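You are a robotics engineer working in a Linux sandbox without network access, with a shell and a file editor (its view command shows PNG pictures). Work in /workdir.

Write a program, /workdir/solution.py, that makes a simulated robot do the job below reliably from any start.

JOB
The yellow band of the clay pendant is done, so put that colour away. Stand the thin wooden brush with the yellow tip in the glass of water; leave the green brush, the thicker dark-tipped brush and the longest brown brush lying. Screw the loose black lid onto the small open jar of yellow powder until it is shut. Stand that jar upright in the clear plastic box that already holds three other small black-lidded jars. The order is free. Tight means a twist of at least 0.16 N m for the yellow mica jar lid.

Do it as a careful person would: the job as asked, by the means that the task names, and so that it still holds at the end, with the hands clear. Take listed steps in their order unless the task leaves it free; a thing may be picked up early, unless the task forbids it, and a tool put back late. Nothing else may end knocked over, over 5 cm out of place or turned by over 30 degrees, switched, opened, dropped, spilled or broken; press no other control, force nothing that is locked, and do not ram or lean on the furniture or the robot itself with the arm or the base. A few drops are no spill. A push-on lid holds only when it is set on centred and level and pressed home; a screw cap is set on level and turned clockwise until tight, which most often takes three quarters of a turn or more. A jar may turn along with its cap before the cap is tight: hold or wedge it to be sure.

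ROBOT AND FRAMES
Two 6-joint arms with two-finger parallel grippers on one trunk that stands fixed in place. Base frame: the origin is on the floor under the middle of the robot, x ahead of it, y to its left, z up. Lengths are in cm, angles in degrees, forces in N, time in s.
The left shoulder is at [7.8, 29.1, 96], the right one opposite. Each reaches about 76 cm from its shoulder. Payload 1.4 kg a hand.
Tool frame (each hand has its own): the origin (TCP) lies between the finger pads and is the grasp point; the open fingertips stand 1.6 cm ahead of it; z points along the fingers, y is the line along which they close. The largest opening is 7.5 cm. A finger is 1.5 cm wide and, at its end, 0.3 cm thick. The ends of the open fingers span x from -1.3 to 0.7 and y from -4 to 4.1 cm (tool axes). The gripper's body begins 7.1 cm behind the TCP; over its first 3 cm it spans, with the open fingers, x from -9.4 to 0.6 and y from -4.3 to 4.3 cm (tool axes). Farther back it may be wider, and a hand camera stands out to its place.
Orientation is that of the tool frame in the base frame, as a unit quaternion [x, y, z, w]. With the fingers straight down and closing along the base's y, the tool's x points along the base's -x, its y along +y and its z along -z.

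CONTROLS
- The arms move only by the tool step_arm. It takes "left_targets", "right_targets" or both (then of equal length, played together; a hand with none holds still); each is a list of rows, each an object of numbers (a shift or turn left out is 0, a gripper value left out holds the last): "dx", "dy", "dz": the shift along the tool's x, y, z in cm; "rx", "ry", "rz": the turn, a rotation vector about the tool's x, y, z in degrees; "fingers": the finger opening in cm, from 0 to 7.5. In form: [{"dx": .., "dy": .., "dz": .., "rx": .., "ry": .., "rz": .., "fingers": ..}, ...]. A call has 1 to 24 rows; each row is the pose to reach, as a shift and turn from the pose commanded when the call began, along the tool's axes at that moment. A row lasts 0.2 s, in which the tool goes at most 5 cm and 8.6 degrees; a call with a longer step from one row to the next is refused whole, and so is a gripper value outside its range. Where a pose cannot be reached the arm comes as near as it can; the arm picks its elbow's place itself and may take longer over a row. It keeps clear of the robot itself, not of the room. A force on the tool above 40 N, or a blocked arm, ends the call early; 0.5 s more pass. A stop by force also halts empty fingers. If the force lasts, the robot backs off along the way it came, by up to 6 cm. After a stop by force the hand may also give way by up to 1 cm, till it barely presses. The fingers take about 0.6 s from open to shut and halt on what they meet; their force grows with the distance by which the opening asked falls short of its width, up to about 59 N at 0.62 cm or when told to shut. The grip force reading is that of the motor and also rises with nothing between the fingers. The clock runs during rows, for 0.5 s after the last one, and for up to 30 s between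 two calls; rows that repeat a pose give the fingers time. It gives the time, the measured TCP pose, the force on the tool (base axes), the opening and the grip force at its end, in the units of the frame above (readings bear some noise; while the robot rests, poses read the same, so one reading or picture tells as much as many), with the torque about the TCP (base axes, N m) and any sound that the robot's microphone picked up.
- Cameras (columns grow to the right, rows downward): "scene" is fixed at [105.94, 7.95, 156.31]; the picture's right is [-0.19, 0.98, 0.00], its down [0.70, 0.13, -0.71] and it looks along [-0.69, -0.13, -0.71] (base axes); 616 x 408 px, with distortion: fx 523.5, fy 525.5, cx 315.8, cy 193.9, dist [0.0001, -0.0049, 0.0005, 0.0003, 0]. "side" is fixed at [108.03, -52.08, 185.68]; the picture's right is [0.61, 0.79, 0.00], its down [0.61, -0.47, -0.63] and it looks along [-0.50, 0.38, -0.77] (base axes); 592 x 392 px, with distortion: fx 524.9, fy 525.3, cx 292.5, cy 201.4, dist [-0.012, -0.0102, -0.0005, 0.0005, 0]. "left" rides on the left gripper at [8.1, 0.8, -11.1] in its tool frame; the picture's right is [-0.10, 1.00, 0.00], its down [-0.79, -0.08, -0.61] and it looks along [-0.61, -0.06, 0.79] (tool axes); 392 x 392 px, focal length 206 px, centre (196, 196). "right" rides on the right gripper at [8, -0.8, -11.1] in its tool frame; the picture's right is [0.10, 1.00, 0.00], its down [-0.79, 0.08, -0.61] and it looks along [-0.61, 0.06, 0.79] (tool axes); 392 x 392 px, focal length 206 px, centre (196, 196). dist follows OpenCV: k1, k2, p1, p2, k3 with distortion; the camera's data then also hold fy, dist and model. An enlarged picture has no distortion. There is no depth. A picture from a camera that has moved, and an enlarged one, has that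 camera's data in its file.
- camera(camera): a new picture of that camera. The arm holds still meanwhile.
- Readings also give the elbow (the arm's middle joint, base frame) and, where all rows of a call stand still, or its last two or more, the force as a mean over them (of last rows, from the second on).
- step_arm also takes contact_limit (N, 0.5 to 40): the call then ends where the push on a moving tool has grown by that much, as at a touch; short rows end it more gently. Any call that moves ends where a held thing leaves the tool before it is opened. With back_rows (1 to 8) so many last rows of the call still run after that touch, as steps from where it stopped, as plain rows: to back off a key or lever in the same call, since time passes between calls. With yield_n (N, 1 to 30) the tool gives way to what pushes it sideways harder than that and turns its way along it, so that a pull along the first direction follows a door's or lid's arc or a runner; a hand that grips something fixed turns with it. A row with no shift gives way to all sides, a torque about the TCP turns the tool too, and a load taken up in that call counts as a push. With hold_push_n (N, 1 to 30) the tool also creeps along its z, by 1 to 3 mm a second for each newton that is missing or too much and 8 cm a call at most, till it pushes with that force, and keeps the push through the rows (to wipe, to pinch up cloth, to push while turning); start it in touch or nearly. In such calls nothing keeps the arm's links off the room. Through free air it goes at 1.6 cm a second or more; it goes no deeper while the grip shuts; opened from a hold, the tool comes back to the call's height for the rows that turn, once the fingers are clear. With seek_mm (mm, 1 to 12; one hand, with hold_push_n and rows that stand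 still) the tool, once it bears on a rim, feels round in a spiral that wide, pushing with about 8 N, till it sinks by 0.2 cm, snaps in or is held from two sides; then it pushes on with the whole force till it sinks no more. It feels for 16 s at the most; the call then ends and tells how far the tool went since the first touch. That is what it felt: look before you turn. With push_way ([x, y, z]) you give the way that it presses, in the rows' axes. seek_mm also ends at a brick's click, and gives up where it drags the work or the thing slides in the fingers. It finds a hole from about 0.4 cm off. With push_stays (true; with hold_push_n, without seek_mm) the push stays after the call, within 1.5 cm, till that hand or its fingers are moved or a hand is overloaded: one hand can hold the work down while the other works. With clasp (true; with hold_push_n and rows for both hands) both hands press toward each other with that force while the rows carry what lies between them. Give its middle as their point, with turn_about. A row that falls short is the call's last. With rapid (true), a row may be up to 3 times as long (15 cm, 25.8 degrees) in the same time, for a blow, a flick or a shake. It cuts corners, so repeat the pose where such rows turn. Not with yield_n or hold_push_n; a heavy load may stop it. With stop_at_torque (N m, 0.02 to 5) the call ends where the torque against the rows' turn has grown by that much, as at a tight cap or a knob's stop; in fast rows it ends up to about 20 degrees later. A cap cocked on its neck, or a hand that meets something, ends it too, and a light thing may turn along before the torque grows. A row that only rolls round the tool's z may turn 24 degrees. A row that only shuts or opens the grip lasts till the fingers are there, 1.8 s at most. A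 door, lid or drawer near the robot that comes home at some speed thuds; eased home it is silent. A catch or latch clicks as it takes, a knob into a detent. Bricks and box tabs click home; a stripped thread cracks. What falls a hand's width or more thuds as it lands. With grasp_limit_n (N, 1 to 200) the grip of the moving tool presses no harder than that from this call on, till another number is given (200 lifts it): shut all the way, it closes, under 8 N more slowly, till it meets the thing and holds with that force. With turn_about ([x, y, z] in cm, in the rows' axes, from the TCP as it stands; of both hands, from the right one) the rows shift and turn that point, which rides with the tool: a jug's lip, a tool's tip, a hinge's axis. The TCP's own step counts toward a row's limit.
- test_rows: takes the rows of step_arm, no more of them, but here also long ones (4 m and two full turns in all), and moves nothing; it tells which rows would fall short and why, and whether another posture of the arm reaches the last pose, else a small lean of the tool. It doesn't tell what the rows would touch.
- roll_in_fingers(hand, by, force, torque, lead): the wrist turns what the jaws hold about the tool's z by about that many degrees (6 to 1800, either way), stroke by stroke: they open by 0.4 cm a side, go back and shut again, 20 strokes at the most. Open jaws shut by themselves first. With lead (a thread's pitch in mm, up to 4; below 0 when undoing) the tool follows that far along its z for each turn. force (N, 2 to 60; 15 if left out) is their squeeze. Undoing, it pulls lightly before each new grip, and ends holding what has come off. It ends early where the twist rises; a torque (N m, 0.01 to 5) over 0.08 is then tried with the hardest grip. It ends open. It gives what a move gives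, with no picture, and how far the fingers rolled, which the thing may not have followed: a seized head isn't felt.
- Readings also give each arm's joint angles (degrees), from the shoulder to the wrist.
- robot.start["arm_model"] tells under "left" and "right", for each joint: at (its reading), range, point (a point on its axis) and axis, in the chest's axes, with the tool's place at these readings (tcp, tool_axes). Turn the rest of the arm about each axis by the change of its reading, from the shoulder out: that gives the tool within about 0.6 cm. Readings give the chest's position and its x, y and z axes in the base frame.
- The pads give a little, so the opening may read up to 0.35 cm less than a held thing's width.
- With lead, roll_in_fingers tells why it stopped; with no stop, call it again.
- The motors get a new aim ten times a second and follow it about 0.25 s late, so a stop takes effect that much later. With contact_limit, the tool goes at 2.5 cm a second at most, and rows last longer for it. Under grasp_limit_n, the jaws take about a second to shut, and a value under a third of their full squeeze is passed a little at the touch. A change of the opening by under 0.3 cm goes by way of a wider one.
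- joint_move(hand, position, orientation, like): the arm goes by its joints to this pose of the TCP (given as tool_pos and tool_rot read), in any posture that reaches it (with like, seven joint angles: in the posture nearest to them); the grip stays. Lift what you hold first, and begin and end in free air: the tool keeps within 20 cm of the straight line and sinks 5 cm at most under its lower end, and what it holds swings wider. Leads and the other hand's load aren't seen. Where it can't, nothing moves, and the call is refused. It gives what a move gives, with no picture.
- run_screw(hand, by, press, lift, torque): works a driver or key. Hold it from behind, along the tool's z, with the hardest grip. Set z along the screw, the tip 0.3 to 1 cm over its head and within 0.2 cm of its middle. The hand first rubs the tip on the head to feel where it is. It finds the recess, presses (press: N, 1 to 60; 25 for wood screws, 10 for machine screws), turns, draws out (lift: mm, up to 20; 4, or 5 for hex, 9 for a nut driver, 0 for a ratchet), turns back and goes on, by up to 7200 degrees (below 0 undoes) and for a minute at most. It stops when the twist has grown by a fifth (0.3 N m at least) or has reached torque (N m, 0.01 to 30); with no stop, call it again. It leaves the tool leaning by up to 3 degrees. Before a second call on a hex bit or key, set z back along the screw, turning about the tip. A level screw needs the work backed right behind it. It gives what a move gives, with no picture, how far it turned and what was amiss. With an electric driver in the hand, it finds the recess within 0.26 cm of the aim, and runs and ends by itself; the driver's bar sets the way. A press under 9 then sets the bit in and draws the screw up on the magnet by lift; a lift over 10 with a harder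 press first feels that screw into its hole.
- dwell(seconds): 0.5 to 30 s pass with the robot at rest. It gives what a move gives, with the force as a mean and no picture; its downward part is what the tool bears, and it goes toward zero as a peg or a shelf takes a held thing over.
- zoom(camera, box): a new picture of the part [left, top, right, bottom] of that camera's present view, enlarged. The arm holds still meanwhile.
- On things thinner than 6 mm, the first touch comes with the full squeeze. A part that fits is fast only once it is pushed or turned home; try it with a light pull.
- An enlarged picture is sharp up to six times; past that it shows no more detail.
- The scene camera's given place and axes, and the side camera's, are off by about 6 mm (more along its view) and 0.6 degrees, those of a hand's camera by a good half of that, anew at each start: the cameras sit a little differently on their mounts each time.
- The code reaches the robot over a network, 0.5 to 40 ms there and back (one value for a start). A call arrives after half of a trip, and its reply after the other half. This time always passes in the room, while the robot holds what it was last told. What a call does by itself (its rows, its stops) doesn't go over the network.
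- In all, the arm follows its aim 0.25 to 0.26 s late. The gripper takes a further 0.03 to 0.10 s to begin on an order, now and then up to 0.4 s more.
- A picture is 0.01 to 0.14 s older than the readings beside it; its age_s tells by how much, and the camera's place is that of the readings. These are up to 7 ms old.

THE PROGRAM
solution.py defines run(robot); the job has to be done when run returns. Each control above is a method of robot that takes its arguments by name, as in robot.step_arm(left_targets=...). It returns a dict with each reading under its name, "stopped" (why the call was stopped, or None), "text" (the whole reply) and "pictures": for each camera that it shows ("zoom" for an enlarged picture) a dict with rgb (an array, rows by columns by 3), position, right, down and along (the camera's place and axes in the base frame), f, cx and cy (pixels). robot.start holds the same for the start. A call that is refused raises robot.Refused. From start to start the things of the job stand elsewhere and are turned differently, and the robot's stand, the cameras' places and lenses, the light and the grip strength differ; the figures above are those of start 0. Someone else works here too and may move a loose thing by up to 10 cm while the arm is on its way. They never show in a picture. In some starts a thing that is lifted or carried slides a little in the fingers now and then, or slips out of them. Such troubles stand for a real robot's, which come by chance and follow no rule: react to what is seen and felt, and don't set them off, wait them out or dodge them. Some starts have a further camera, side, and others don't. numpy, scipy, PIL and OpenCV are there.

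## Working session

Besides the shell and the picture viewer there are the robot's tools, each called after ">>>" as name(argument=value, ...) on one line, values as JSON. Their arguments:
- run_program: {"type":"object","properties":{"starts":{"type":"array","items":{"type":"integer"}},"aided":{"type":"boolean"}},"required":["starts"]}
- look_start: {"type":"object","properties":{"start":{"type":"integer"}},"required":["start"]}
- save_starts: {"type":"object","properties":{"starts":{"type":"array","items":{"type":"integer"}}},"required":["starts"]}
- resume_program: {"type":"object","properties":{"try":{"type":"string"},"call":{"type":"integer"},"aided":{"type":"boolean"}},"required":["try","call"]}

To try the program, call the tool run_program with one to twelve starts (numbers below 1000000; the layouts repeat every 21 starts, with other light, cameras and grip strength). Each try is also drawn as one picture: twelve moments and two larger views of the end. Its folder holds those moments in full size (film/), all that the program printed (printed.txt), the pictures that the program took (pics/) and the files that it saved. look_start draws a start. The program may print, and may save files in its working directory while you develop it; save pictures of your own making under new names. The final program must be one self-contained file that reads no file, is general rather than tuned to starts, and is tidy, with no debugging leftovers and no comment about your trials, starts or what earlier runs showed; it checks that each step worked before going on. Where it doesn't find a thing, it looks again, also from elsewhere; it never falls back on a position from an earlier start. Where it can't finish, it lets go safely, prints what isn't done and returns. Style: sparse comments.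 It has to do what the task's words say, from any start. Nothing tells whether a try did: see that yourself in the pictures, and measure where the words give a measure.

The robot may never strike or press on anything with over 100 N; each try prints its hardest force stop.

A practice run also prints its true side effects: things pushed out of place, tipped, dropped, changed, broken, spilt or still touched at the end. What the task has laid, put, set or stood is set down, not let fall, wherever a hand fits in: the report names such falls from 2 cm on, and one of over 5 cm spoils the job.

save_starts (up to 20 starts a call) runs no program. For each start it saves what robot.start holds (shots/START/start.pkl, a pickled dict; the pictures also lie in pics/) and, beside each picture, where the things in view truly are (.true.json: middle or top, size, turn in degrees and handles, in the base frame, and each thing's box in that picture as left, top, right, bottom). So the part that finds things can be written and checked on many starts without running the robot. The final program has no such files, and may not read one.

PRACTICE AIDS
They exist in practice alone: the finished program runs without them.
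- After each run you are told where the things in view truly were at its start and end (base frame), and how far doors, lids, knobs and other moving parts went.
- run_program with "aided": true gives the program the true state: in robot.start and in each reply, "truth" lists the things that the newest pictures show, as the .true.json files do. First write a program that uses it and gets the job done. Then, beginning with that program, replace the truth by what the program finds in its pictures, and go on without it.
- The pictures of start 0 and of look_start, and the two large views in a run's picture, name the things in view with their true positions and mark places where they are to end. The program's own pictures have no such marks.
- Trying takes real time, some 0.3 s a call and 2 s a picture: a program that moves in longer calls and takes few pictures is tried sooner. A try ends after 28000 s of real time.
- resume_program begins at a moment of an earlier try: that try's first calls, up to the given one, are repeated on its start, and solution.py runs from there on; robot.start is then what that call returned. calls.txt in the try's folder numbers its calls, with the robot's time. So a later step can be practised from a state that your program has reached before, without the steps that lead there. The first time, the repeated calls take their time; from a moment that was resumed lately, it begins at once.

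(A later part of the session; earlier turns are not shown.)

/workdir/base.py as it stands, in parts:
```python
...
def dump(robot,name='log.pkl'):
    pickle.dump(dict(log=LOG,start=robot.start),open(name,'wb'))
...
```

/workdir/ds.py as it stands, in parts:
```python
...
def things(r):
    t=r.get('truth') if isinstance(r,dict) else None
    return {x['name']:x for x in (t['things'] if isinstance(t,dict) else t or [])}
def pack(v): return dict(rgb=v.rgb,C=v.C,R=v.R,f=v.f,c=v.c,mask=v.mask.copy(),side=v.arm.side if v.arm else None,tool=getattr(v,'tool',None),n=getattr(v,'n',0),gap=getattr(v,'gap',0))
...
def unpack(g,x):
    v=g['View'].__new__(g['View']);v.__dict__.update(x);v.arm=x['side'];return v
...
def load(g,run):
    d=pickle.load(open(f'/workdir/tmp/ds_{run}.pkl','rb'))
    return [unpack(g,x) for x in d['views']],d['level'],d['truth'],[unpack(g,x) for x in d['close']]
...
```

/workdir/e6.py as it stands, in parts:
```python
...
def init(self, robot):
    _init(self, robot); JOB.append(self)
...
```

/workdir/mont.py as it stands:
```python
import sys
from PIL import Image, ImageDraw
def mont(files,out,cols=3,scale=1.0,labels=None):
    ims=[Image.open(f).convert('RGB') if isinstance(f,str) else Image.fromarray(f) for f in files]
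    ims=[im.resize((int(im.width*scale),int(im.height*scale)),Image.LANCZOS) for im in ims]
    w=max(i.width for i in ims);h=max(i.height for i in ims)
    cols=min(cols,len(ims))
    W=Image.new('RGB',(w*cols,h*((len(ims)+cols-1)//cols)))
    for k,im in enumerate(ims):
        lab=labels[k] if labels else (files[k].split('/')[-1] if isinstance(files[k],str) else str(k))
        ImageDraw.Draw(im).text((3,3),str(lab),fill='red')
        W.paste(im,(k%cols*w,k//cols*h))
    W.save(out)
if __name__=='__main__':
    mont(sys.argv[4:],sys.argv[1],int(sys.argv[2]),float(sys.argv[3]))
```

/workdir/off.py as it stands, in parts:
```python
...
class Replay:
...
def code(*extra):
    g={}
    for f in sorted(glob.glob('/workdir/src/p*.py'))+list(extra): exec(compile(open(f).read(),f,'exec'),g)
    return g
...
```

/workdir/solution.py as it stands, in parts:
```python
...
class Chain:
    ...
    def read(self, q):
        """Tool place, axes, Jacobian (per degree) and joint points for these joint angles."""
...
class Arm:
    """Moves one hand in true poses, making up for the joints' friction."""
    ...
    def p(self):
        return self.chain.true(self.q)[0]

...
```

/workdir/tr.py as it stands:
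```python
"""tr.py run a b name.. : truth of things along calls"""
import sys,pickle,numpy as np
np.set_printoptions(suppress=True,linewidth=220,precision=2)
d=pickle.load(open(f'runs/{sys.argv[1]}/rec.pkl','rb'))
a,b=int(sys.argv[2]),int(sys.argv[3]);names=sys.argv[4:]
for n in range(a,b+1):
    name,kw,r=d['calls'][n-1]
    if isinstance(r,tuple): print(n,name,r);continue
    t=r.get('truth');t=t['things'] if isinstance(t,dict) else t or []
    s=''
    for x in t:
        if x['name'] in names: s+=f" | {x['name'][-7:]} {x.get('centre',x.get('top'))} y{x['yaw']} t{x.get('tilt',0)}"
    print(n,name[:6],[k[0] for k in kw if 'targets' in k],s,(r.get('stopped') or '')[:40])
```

View /workdir/runs/029_start10/film.png

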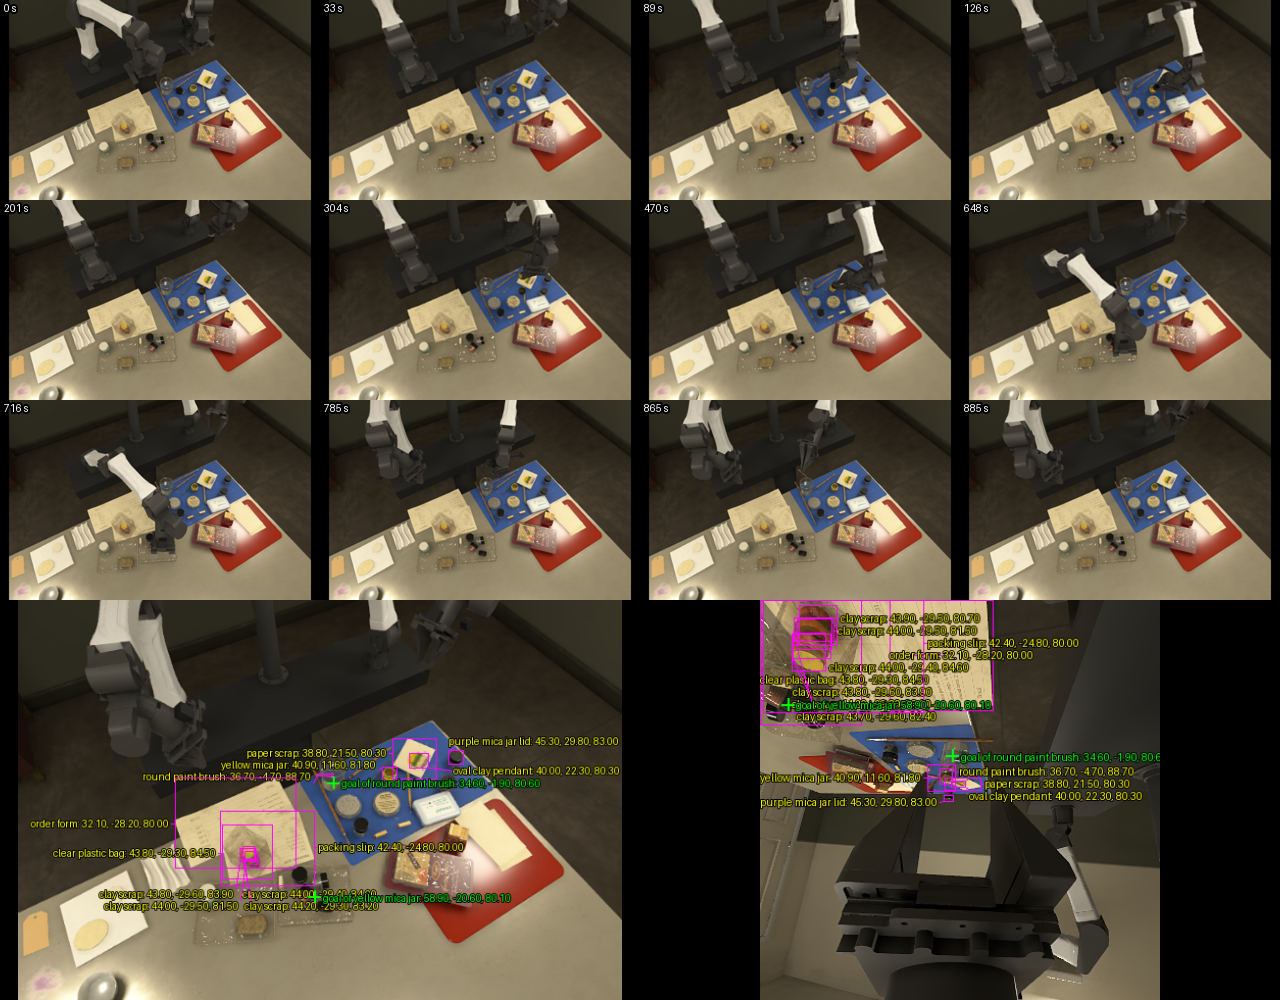

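```bash
cd /workdir && python3 tr.py 029_start10 56 112 "yellow mica jar" "yellow mica jar lid" | cut -c1-170; ls -la --time-style=full-iso runs/029_start10 | head -20
```

```text
56 step_a ['l']  | ica jar [41.1, 10.5, 81.8] y161.0 t0 | jar lid [38.0, 4.0, 80.8] y-90.0 t0 
57 step_a ['l']  | ica jar [41.1, 10.5, 81.8] y161.0 t0 | jar lid [38.0, 4.0, 80.8] y-90.0 t0 
58 zoom []  | ica jar [41.1, 10.5, 81.8] y161.0 t0 | jar lid [38.0, 4.0, 80.8] y-90.0 t0 
59 step_a ['l']  | ica jar [41.1, 10.5, 81.8] y161.0 t0 | jar lid [38.0, 4.0, 80.8] y-90.0 t0 
60 step_a ['l']  | ica jar [41.1, 10.5, 81.8] y161.0 t0 | jar lid [38.0, 4.0, 80.8] y-90.0 t0 
61 step_a ['l']  | ica jar [41.1, 10.5, 81.8] y161.0 t0 | jar lid [38.0, 4.0, 80.8] y-90.0 t0 
62 step_a ['l']  | ica jar [41.1, 10.5, 81.8] y161.0 t0 | jar lid [38.0, 4.0, 80.8] y-90.0 t0 
63 step_a ['l']  | ica jar [41.1, 10.5, 81.8] y161.0 t0 | jar lid [38.0, 4.0, 80.8] y-90.0 t0 
64 step_a ['l']  | ica jar [41.1, 10.5, 81.8] y161.0 t0 | jar lid [38.0, 4.0, 80.8] y-90.0 t0 
65 step_a ['l']  | ica jar [41.1, 10.5, 81.8] y161.0 t0 | jar lid [38.0, 4.0, 80.8] y-90.0 t0 
66 step_a ['l']  | ica jar [41.1, 10.5, 81.8] y161.0 t0 | jar lid [38.0, 4.0, 80.8] y-90.0 t0 
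67 step_a ['l']  | ica jar [41.1, 10.5, 81.8] y161.0 t0 | jar lid [38.0, 4.0, 80.8] y-90.0 t0 
68 step_a ['l']  | ica jar [41.1, 10.5, 81.8] y161.0 t0 | jar lid [38.0, 4.0, 80.9] y-90.0 t1 
69 step_a ['l']  | ica jar [41.1, 10.5, 81.8] y161.0 t0 | jar lid [37.9, 4.0, 83.9] y-90.0 t1 
70 step_a ['l']  | ica jar [41.1, 10.5, 81.8] y161.0 t0 | jar lid [37.8, 3.8, 92.8] y-90.0 t0 
71 step_a ['l']  | ica jar [41.1, 10.5, 81.8] y161.0 t0 | jar lid [41.3, 11.8, 93.3] y-30.0 t1 
72 step_a ['l']  | ica jar [41.1, 10.5, 81.8] y161.0 t0 | jar lid [40.9, 11.9, 86.8] y-30.0 t1 
73 step_a ['l']  | ica jar [41.1, 10.5, 81.8] y161.0 t0 | jar lid [40.8, 12.0, 86.8] y-30.0 t0 
74 step_a ['l']  | ica jar [41.1, 10.5, 81.8] y161.0 t0 | jar lid [41.1, 11.9, 87.0] y-30.0 t1 
75 zoom []  | ica jar [41.1, 10.5, 81.8] y161.0 t0 | jar lid [41.1, 11.9, 87.0] y-30.0 t1 
76 step_a ['l']  | ica jar [41.1, 10.5, 81.8] y161.0 t0 | jar lid [41.0, 10.3, 84.7] y-30.0 t1 
77 step_a ['l']  | ica jar [41.1, 10.5, 81.8] y161.0 t0 | jar lid [41.0, 10.3, 84.7] y-30.0 t1 
78 step_a ['l']  | ica jar [41.1, 10.5, 81.8] y161.0 t0 | jar lid [41.0, 10.3, 84.7] y-30.0 t1 
79 step_a ['l']  | ica jar [41.1, 10.5, 81.8] y161.0 t0 | jar lid [41.0, 10.3, 84.7] y-30.0 t1 
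80 step_a ['l']  | ica jar [41.1, 10.5, 81.8] y161.0 t0 | jar lid [41.0, 10.3, 84.7] y-30.0 t1 
81 step_a ['l']  | ica jar [41.1, 10.5, 81.8] y161.0 t0 | jar lid [41.0, 10.3, 84.7] y-30.0 t1 
82 step_a ['l']  | ica jar [41.1, 10.5, 81.8] y161.0 t0 | jar lid [41.0, 10.3, 84.7] y-30.0 t1 
83 step_a ['l']  | ica jar [41.1, 10.5, 81.8] y161.0 t0 | jar lid [41.0, 10.3, 84.7] y-30.0 t1 
84 step_a ['l']  | ica jar [41.1, 10.5, 81.8] y161.0 t0 | jar lid [41.0, 10.3, 84.7] y-30.0 t1 
85 step_a ['l']  | ica jar [41.1, 10.5, 81.8] y161.0 t1 | jar lid [40.9, 10.3, 84.1] y-30.0 t1 
86 step_a ['l']  | ica jar [41.1, 10.5, 81.8] y159.0 t0 | jar lid [40.5, 10.2, 84.2] y-60.0 t1 
87 step_a ['l']  | ica jar [41.2, 10.5, 81.8] y156.0 t0 | jar lid [40.4, 10.5, 84.2] y-90.0 t1 
88 step_a ['l']  | ica jar [41.2, 10.5, 81.8] y152.0 t0 | jar lid [40.6, 10.6, 84.1] y-120.0 t1 
89 step_a ['l']  | ica jar [41.2, 10.5, 81.8] y152.0 t0 | jar lid [40.8, 10.4, 85.1] y-120.0 t1 
90 step_a ['l']  | ica jar [41.2, 10.5, 81.8] y152.0 t0 | jar lid [40.7, 10.3, 92.7] y-120.0 t2 
91 step_a ['l']  | ica jar [41.2, 10.5, 81.8] y152.0 t0 | jar lid [44.1, 9.3, 97.9] y-61.0 t35 
92 step_a ['l']  | ica jar [41.2, 10.5, 81.8] y152.0 t0 | jar lid [43.9, 9.3, 98.1] y-60.0 t35 
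93 step_a ['l']  | ica jar [41.2, 10.5, 81.8] y152.0 t0 | jar lid [43.8, 9.2, 98.3] y-61.0 t35 
94 zoom []  | ica jar [41.2, 10.5, 81.8] y152.0 t0 | jar lid [43.8, 9.2, 98.3] y-61.0 t35 
95 step_a ['l']  | ica jar [41.2, 10.5, 81.8] y152.0 t0 | jar lid [42.0, 11.3, 93.5] y-57.0 t31 
96 step_a ['l']  | ica jar [41.2, 10.5, 81.8] y152.0 t0 | jar lid [42.2, 11.6, 85.3] y-56.0 t30 
97 step_a ['l']  | ica jar [41.2, 10.5, 81.8] y152.0 t0 | jar lid [42.2, 11.6, 85.3] y-56.0 t30 
98 zoom []  | ica jar [41.2, 10.5, 81.8] y152.0 t0 | jar lid [42.2, 11.6, 85.3] y-56.0 t30 
99 step_a ['l']  | ica jar [41.2, 10.4, 81.8] y152.0 t0 | jar lid [42.2, 11.6, 83.8] y-56.0 t31 
100 step_a ['l']  | ica jar [41.2, 10.4, 81.8] y153.0 t0 | jar lid [42.1, 11.7, 83.7] y-55.0 t31 
101 step_a ['l']  | ica jar [41.2, 10.3, 81.8] y153.0 t0 | jar lid [42.0, 11.6, 83.6] y-56.0 t31 
102 step_a ['l']  | ica jar [41.2, 10.3, 81.8] y153.0 t0 | jar lid [42.0, 11.6, 83.6] y-56.0 t31 
103 step_a ['l']  | ica jar [41.3, 10.3, 81.8] y153.0 t0 | jar lid [42.0, 11.6, 83.6] y-56.0 t31 
104 step_a ['l']  | ica jar [41.3, 10.3, 81.8] y152.0 t1 | jar lid [42.0, 11.6, 83.6] y-55.0 t31 
105 step_a ['l']  | ica jar [41.3, 10.2, 81.8] y152.0 t1 | jar lid [42.1, 11.6, 83.6] y-55.0 t31 
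106 step_a ['l']  | ica jar [41.4, 10.2, 81.8] y152.0 t1 | jar lid [42.2, 11.6, 83.6] y-56.0 t31 
107 step_a ['l']  | ica jar [41.4, 10.2, 81.8] y152.0 t1 | jar lid [42.2, 11.5, 83.6] y-56.0 t31 
108 step_a ['l']  | ica jar [41.5, 10.1, 81.8] y151.0 t1 | jar lid [42.3, 11.5, 83.5] y-56.0 t31 
109 step_a ['l']  | ica jar [41.5, 10.1, 81.8] y151.0 t1 | jar lid [42.3, 11.4, 83.6] y-56.0 t31 
110 step_a ['l']  | ica jar [41.5, 10.1, 81.8] y151.0 t0 | jar lid [44.3, 14.1, 81.3] y2.0 t164 
111 step_a ['l']  | ica jar [41.5, 10.1, 81.8] y151.0 t0 | jar lid [44.3, 14.1, 81.3] y2.0 t165 
112 zoom []  | ica jar [41.5, 10.1, 81.8] y151.0 t0 | jar lid [44.3, 14.1, 81.3] y2.0 t165 
total 197216
drwxr-xr-x  4 agent agent      4096 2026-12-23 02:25:50.866664053 +0000 .
drwxr-xr-x 40 agent agent      4096 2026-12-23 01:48:03.538568420 +0000 ..
-rw-r--r--  1 agent agent     13542 1970-01-01 00:00:00.000000000 +0000 calls.txt
drwxr-xr-x  2 agent agent      4096 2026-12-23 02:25:50.818664051 +0000 film
-rw-r--r--  1 agent agent   1358261 1970-01-01 00:00:00.000000000 +0000 film.png
-rw-r--r--  1 agent agent      7515 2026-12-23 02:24:30.831538266 +0000 log.txt
drwxr-xr-x  2 agent agent     20480 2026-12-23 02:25:01.326417658 +0000 pics
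-rw-r--r--  1 agent agent       605 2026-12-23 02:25:01.462661969 +0000 printed.txt
-rw-r--r--  1 agent agent 200445281 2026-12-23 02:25:01.462661969 +0000 rec.pkl
-rw-r--r--  1 agent agent     77948 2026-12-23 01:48:03.543026757 +0000 solution.py
```

```bash
cd /workdir && df -h . | tail -1 && du -sh runs tmp && cat > t10.py <<'EOF'
import off,sys,numpy as np
run=sys.argv[1];a,b=int(sys.argv[2]),int(sys.argv[3])
g={};exec(compile(open(f'/workdir/runs/{run}/solution.py').read().split('\n_REPLAY =')[0],'own','exec'),g)
rb=off.Replay(run);rb.old=rb.old[:b];g['REC']=rb;g['log']=lambda *a:None;Arm=g['Arm'];oc=Arm.command;ot=Arm.trim
def command(self,aims,*x,**k):
    q0=self.q.copy();r=oc(self,aims,*x,**k)
    if len(rb.calls)>=a: print(len(rb.calls),len(aims),'moved',self.q-q0,'cmd-q',aims[-1]-self.q-self.SAG,'p',self.p)
    return r
def trim(self,p,R,w):
    if len(rb.calls)>=a: print('  trim to',p,w)
    ot(self,p,R,w)
Arm.command=command;Arm.trim=trim
try: g['run'](rb)
except off.End as e: pass
EOF
python3 t10.py 029_start10 56 90
```

```text
/dev/vda        252G  3.5G   78G   5% /
1.7G	runs
223M	tmp
56 11 moved [ -0.01   1.81  17.23 -19.79   0.32   0.1 ] cmd-q [-0.43  0.77  0.62 -0.48  0.29 -0.1 ] p [38.    3.89 85.21]
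  trim to [38.05  4.1  85.07] 0.25
57 4 moved [-0.01  0.    0.11 -0.19 -0.02 -0.28] cmd-q [-0.39 -0.    0.46 -0.25  0.06 -0.11] p [38.01  3.9  85.16]
59 8 moved [ 0.03  2.74  2.86 -5.41 -0.01  0.28] cmd-q [-0.44  0.7   0.39 -0.29  0.32  0.19] p [38.09  3.81 81.93]
  trim to [38.2   4.01 81.94] 0.15
60 4 moved [ 0.07 -0.08  0.01  0.51 -0.03 -0.18] cmd-q [-0.49  0.08 -0.03 -0.19  0.34 -0.23] p [37.88  3.88 82.01]
61 4 moved [-0.07 -0.02  0.07 -0.59  0.02  0.19] cmd-q [-0.41  0.02  0.3  -0.16  0.31  0.18] p [38.1   3.8  81.98]
62 4 moved [ 0.03 -0.02  0.6  -0.09  0.03 -0.27] cmd-q [-0.45  0.02 -0.25  0.08  0.29 -0.13] p [37.83  3.97 81.76]
63 4 moved [ 0.01  0.12 -1.11  0.46 -0.02  0.28] cmd-q [-0.46 -0.12  0.39 -0.42  0.07  0.16] p [38.18  3.72 82.12]
64 4 moved [-0.04 -0.08  0.14 -0.18  0.02 -0.02] cmd-q [-0.42  0.08  0.52 -0.28  0.28 -0.41] p [38.21  3.74 82.11]
65 4 moved [ 0.1  -0.01  0.09 -0.1  -0.   -0.18] cmd-q [-0.52  0.01  0.56 -0.32  0.05 -0.21] p [38.15  3.7  82.08]
66 4 moved [-0.02  0.02  0.08 -0.04 -0.08  0.28] cmd-q [-0.49 -0.02  0.51 -0.3   0.13  0.09] p [38.13  3.69 82.04]
67 4 moved [-0.03  0.04 -0.07  0.54  0.05 -0.25] cmd-q [-0.46 -0.04  0.56 -0.57  0.31 -0.24] p [37.98  3.84 82.05]
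68 2 moved [-0.03 -0.04  0.09 -0.17 -0.08  0.06] cmd-q [-0.43 -0.    0.47 -0.38  0.39 -0.29] p [38.01  3.82 82.05]
69 8 moved [ 0.16 -2.39 -2.78  5.17 -0.03  0.33] cmd-q [-0.12 -0.77 -0.47  0.27  0.43  0.28] p [37.85  3.76 84.99]
70 11 moved [  0.26  -1.66 -17.6   19.69   0.06   0.08] cmd-q [-0.26  0.24  0.25 -0.17 -0.06 -0.08] p [37.75  3.61 93.92]
71 10 moved [-12.71 -13.73  21.03  -7.94  -0.12  47.42] cmd-q [-0.24 -1.29  1.39 -0.88  0.25  0.39] p [41.27 11.82 94.25]
72 9 moved [  0.34   1.84  12.2  -13.82   0.15   0.1 ] cmd-q [-0.4   0.79 -0.37  0.15  0.33  0.29] p [40.82 11.78 87.75]
  trim to [41.12 12.   88.02] 0.25
73 4 moved [-0.2  -0.03  0.03  0.33 -0.07 -0.02] cmd-q [-0.34  0.03 -0.89  0.27  0.39  0.01] p [40.73 11.94 87.75]
74 4 moved [ 0.14 -0.03 -0.37 -0.38  0.19  0.01] cmd-q [-0.5   0.03 -0.48  0.4   0.19 -0.  ] p [41.05 11.78 87.93]
76 7 moved [ 2.31  2.62  1.36 -3.83 -0.09  2.69] cmd-q [-0.15  0.82  0.17 -0.13  0.06 -0.07] p [40.88 10.12 85.66]
  trim to [40.98 10.35 85.68] 0.1
77 4 moved [-0.08 -0.   -0.01 -0.   -0.01 -0.28] cmd-q [-0.4   0.   -0.03  0.05  0.06 -0.35] p [40.89 10.16 85.67]
78 4 moved [0. 0. 0. 0. 0. 0.] cmd-q [-0.41  0.   -0.02  0.04  0.3  -0.37] p [40.89 10.16 85.67]
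79 4 moved [-0.07 -0.01  0.02  0.02 -0.   -0.12] cmd-q [-0.34  0.01 -0.04  0.02  0.3  -0.25] p [40.89 10.22 85.67]
80 4 moved [-0.03  0.   -0.01 -0.01  0.01  0.02] cmd-q [-0.31 -0.   -0.01  0.02  0.3   0.02] p [40.91 10.24 85.67]
81 4 moved [ 0.11 -0.    0.    0.   -0.01  0.01] cmd-q [-0.43  0.   -0.02  0.02  0.07  0.01] p [40.87 10.16 85.67]
82 4 moved [-0.07  0.    0.    0.   -0.   -0.02] cmd-q [-0.35 -0.   -0.02  0.02  0.31  0.03] p [40.89 10.21 85.67]
83 4 moved [-0.01 -0.    0.    0.    0.   -0.  ] cmd-q [-0.35  0.   -0.03  0.01  0.3   0.04] p [40.89 10.22 85.67]
84 4 moved [-0.01 -0.    0.    0.    0.   -0.  ] cmd-q [-0.33  0.   -0.03  0.    0.3   0.04] p [40.89 10.23 85.67]
85 9 moved [ 0.14  0.19  1.18 -1.68 -0.01 -0.  ] cmd-q [-0.49  1.54  0.24 -0.62  0.07  0.04] p [40.83 10.14 85.07]
86 6 moved [ -0.43   4.83  -7.85   3.82  -0.58 -30.3 ] cmd-q [-0.19  1.53 -0.35 -0.85  0.89 -0.34] p [40.53 10.12 85.1 ]
87 6 moved [  1.14   4.85  -8.23   3.88   0.19 -28.76] cmd-q [-0.02  1.44 -0.23 -1.34  0.71 -0.38] p [40.44 10.24 85.12]
88 6 moved [  2.32   3.4   -6.     2.29   0.5  -27.53] cmd-q [-0.02  1.53 -0.36 -0.97  0.23 -0.54] p [40.59 10.28 85.12]
89 7 moved [-0.01 -0.47 -1.72  1.77 -0.08 -0.  ] cmd-q [ 0.01 -2.09 -1.31  2.48  0.07 -0.  ] p [40.78 10.17 86.19]
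90 10 moved [  0.06  -3.4  -11.75  13.36  -0.14  -0.08] cmd-q [-0.11 -0.84 -0.84  0.64 -0.24  0.03] p [40.7  10.13 93.79]
```

```bash
cd /workdir && ls runs/029_start10/pics | grep png | sed -n '28,50p' | tr '\n' ' '; grep -n "zoom\|camera" runs/029_start10/calls.txt | sed -n '30,48p' | tr '\n' ';'
```

```text
031_left.png 032_zoom.png 035_left.png 036_zoom.png 038_left.png 039_zoom.png 043_right.png 044_zoom.png 046_right.png 047_zoom.png 050_right.png 051_zoom.png 053_right.png 054_zoom.png 056_right.png 057_zoom.png 064_zoom.png 086_zoom.png 110_zoom.png 115_zoom.png 132_zoom.png 138_zoom.png 148_zoom.png 40:40 24.1 s camera;41:41 24.1 s zoom;43:43 25.8 s camera;44:44 25.8 s zoom;46:46 27.4 s camera;47:47 27.5 s zoom;49:49 29.0 s camera;50:50 29.0 s zoom;52:52 30.3 s camera;53:53 30.3 s zoom;58:58 52.8 s zoom;75:75 79.1 s zoom;94:94 109.4 s zoom;98:98 114.6 s zoom;112:112 133.5 s zoom;117:117 142.3 s zoom;126:126 156.4 s zoom;130:130 165.6 s zoom;148:148 196.0 s zoom;
```

```bash
cd /workdir && cat > t11.py <<'EOF'
import off,sys,numpy as np,ds,pickle,inspect
out={}
for run in ds.RUNS+['029_start10']:
    g={};exec(compile(open(f'/workdir/runs/{run}/solution.py').read().split('\n_REPLAY =')[0],'own','exec'),g)
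    rb=off.Replay(run);rb.old=rb.old[:170];g['REC']=rb;g['log']=lambda *a:None;Arm=g['Arm'];of=Arm.follow;oc=Arm.command;D=[];last={}
    def command(self,aims,*x,**k):
        last['aim']=aims[-1];last['a0']=self.aim.copy();return oc(self,aims,*x,**k)
    def follow(self,postures,*x,**k):
        q0=self.q.copy();r=of(self,postures,*x,**k);st=[f.function for f in inspect.stack()[1:3]]
        D.append(dict(side=self.side,kind=st[0],by=st[1],q0=q0,q=self.q.copy(),aim=last['aim'],a0=last['a0'],post=np.array([q0]+list(postures)),n=len(rb.calls),z=self.p[2],r=r))
        return r
    Arm.command=command;Arm.follow=follow
    try: g['run'](rb)
    except off.End as e: pass
    out[run]=D
pickle.dump(out,open('tmp/lag.pkl','wb'))
EOF
python3 t11.py > /dev/null; cat > t12.py <<'EOF'
import pickle,numpy as np
np.set_printoptions(suppress=True,linewidth=220,precision=2)
out=pickle.load(open('tmp/lag.pkl','rb'))
for run,D in out.items():
  for side in ('left','right'):
    s=f'{run[4:]:8}{side[0]}'
    for kind in ('swing','move'):
        R=[];M=[];SD=[]
        for j in range(6):
            e={1:[],-1:[]}
            for d in D:
                if d['side']==side and d['kind']==kind and d['r'] and d['by'] not in('seat_lid','set_down','tighten') and d['z']>81.9:
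                    way=d['post'][-1]-d['post'][max(-5,-len(d['post']))]
                    if abs(way[j])>0.15 and abs(d['q'][j]-d['q0'][j])>1: e[int(np.sign(way[j]))].append((d['aim']-d['q'])[j])
            a,b=(np.median(e[k]) if e[k] else np.nan for k in (1,-1));R.append((a-b)/2);M.append((a+b)/2);SD.append(np.std([x-a for x in e[1]]+[x-b for x in e[-1]]))
        s+=f' | {kind} lag {np.array(R)} sag {np.array(M)} sd {np.array(SD)}'
    print(s.replace('0.','.').replace('  ',' '))
EOF
python3 t12.py 2>/dev/null
```

```text
start0 l | swing lag [.22 .57 .33 .24 .08 .24] sag [-.1  .2 -.06 .11 -.01 .1 ] sd [.1 .21 .34 .39 .2 .34] | move lag [ nan .71 .52 .5  nan nan] sag [ nan .23 -.37 .3  nan  nan] sd [ nan .23 .36 .39 nan nan]
start0 r | swing lag [.17 .48 .32 .25 .3 .26] sag [ .  .04 -.2  .02 -.07 .1 ] sd [.17 .37 .92 .66 .25 .23] | move lag [ nan .86 .26 -.08  nan  nan] sag [ nan -.55 -.09 -.01  nan  nan] sd [ nan .18 .27 .29 nan nan]
start1 l | swing lag [.14 .54 .51 .31 .43 .34] sag [ .01 .08 -.11 .03 -.01 .03] sd [.1 .28 .27 .2 .31 .2 ] | move lag [ nan .55 .33 .35 nan nan] sag [ nan .07 -.24 .26  nan  nan] sd [ nan .21 .27 .31 nan nan]
start1 r | swing lag [.2 .43 .32 .43 .18 .3 ] sag [-.13 .35 -.39 .26 .1  .01] sd [.17 .34 .29 .3 .25 .15] | move lag [ nan nan .8 .33 nan nan] sag [ nan  nan -.25 .46  nan  nan] sd [ nan .22 .37 .32 nan nan]
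start2 l | swing lag [.14 .58 .72 .12 .16 .21] sag [-.  .09 -.21 .25 -.2 -.06] sd [.2 .25 .63 .42 .18 .25] | move lag [ nan .8 .25 .16 nan nan] sag [ nan -.03 .1 -.04  nan  nan] sd [ nan .1 .46 .32 nan nan]
start2 r | swing lag [-.05 .51 .75 -.11 .38 .45] sag [ .17 .33 -.35 .12 -.05 .13] sd [.28 1.5 3.04 1.61 .28 .18] | move lag [ nan -.03 .47 .43  nan  nan] sag [ nan -.23 -.45 -.28  nan  nan] sd [ nan .74 .78 .44 nan nan]
start3 l | swing lag [.18 .57 .52 .12 .15 .36] sag [-.03 .12 -.17 .22 -.03 -.08] sd [.12 .25 .25 .27 .18 .22] | move lag [ nan .58 .47 .43 nan nan] sag [ nan -.25 -.2  .28  nan  nan] sd [ nan .2 .37 .28 nan nan]
start3 r | swing lag [.05 .55 .14 .3 .12 .37] sag [.12 .19 .1 .07 .12 .01] sd [.21 .69 .61 .4 .23 .19] | move lag [ nan -.61 .89 .5  nan  nan] sag [ nan 1.1 -.83 .59  nan  nan] sd [ nan 1.21 1.29 1.19 nan nan]
start4 l | swing lag [.13 .59 .55 .25 .27 .21] sag [-.01 .13 -.15 .15 .1  .13] sd [.21 .27 .33 .41 .14 .16] | move lag [ nan .6 .54 .49 nan nan] sag [ nan .13 -.31 .26  nan  nan] sd [ nan .19 .35 .23 nan nan]
start4 r | swing lag [.1 .54 .08 .44 .06 .34] sag [ .05 .01 .02 .04 -.02 .01] sd [.32 .94 1.48 .66 .24 .27] | move lag [ nan  nan -.1  .01  nan  nan] sag [ nan nan .08 .14 nan nan] sd [ nan .2 .73 .49 nan nan]
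start5 l | swing lag [.21 .6 .35 .32 .34 .19] sag [ .08 -.07 -.  .04 -.12 -.01] sd [.18 .24 .45 .42 .19 .26] | move lag [ nan .72 .68 .7  nan nan] sag [ nan -.15 -.24 .18  nan  nan] sd [ nan .3 .39 .39 nan nan]
start5 r | swing lag [ .21 .6  .46 .08 -.1  .21] sag [-.16 .14 .  -.02 .15 -.25] sd [.16 .31 .76 .53 .41 .15] | move lag [ nan .84 .46 .41 nan nan] sag [ nan -.21 -.16 .21  nan  nan] sd [ nan .87 1.08 .97 nan nan]
start6 l | swing lag [.12 .5 .42 .15 .57 .44] sag [ .04 .2 -.12 .33 -.13 .1 ] sd [.14 .24 .4 .33 .18 .17] | move lag [ nan .64 .49 .27 nan nan] sag [ nan .13 -.23 .35  nan  nan] sd [ nan .23 .4 .31 nan nan]
start6 r | swing lag [.19 .44 .79 .25 .24 .35] sag [-.06 .54 -.83 .59 -.11 -.23] sd [.27 .88 1.65 .88 .12 .18] | move lag [ nan 1.21 .54 .44 nan nan] sag [ nan -.38 .65 -.21  nan  nan] sd [ nan .26 .53 .46 nan nan]
start7 l | swing lag [.21 .63 .43 .31 .46 .43] sag [-.02 .11 -.23 .22 -.07 .02] sd [.13 .33 .25 .2 .21 .21] | move lag [ nan nan .64 .43 nan nan] sag [ nan  nan -.04 .09  nan  nan] sd [ nan .04 .28 .2  nan nan]
start7 r | swing lag [.15 .51 .45 .29 .36 .24] sag [-.01 .08 -.03 .03 .01 -.05] sd [.09 .32 1.27 .33 .15 .15] | move lag [ nan 1.32 2.05 .64 nan nan] sag [ nan -.38 -.73 .28  nan  nan] sd [ nan .83 1.98 .89 .  . ]
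start9 l | swing lag [.19 .46 .31 .18 .4 .26] sag [-.03 .21 -.16 .36 -.13 .02] sd [.1 .19 .27 .38 .2 .16] | move lag [ nan .61 .39 .41 nan nan] sag [ nan -.03 -.16 .16  nan  nan] sd [.  .47 .45 .32 .  . ]
start9 r | swing lag [.16 .65 .32 .28 .31 .24] sag [ .05 .09 -.24 .08 .  -. ] sd [.12 .52 .99 .74 .24 .12] | move lag [ nan  nan  nan -.75  nan  nan] sag [ nan  nan  nan -.17  nan  nan] sd [ nan 1.8 1.32 .77 nan nan]
start10 l | swing lag [.05 .6 .35 .24 .74 .25] sag [-.15 -.08 .19 -.14 -.2  .04] sd [.34 .31 .41 .51 .28 .25] | move lag [.23 .86 .27 .19 .87 nan] sag [-.33 -.1 -.3  .46 -.19  nan] sd [.  .66 .52 .67 .  .19]
start10 r | swing lag [.09 .64 .44 .32 .22 .17] sag [ .26 .24 -.28 .14 -.07 .21] sd [.21 .3 .5 .36 .17 .16] | move lag [ .25 .77 .4 -.1  .46  nan] sag [ .04 -.29 -.11 .91 -.07  nan] sd [.  .24 .06 .29 .  nan]
```

```bash
cd /workdir && cat > ds2.py <<'EOF'
"""ds2.py run.. : replay a run with its own code; cache every view (in order) with call number, truth and hold in tmp/v_RUN.pkl"""
import sys,pickle,off,numpy as np
from ds import things,pack,unpack
def build(run,upto=None):
    g={};exec(compile(open(f'/workdir/runs/{run}/solution.py').read().split('\n_REPLAY =')[0],'own','exec'),g)
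    rb=off.Replay(run);rb.old=rb.old[:upto];g['REC']=rb;g['log']=lambda *a:None;g['print']=lambda *a:None;V=[];J=[];S=[]
    import inspect
    def wrap(cls):
        old=cls.look
        def look(self,*a,**k):
            v=old(self,*a,**k);v.n=len(rb.calls);v.gap=getattr(self,'gap',0);h=J[0].hold
            V.append((v,dict(truth=things(rb.calls[-1][2]),by=[f.function for f in inspect.stack(0)[1:6]],held=(h.name,h.arm.side,h.place,h.arm.R,h.point,h.axes) if h else None,known=dict(J[0].known),level=J[0].level)));return v
        cls.look=look
    wrap(g['Arm']);wrap(g['Overhead']);init=g['Job'].__init__
    def init2(self,r): init(self,r);J.append(self)
    g['Job'].__init__=init2
    try: g['run'](rb)
    except off.End as e: print('END',e)
    pickle.dump([dict(pack(v),**x) for v,x in V if not('tour' in x['by'] and v.f>300)],open(f'/workdir/tmp/v_{run}.pkl','wb'));print(run,len(V))
def load(g,run): return [unpack(g,x) for x in pickle.load(open(f'/workdir/tmp/v_{run}.pkl','rb'))]
if __name__=='__main__':
    for r in sys.argv[1:]: build(r)
EOF
time python3 ds2.py 029_start10 && cat > t13.py <<'EOF'
import off,ds2,numpy as np,cv2
from mont import mont
g=off.code();V=ds2.load(g,'029_start10');ims=[];L=[]
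for v in V:
    if ('watch' in v.by or 'measure' in v.by) and (480<v.n<492 or 600<v.n<630 or v.n>686) or v.n in (94,332):
        im=v.rgb
        if v.side is None:
            x,y,w,h=cv2.boundingRect(v.mask);im=im[y:y+h,x:x+w]
        k=400/max(im.shape[:2]);ims.append(cv2.resize(im,None,fx=k,fy=k,interpolation=cv2.INTER_AREA));L.append(f'{v.n} {v.side}')
mont(ims,'tmp/m.png',4,1,L);print(L)
EOF
python3 t13.py
```

```text
029_start10 150
['94 left', '332 left', '487 None', '488 left', '489 right', '605 None', '606 right', '607 left', '608 left', '625 None', '626 right', '696 None', '697 left', '703 None', '704 right']
real	2m27.350s
user	3m8.200s
sys	0m4.547s
```

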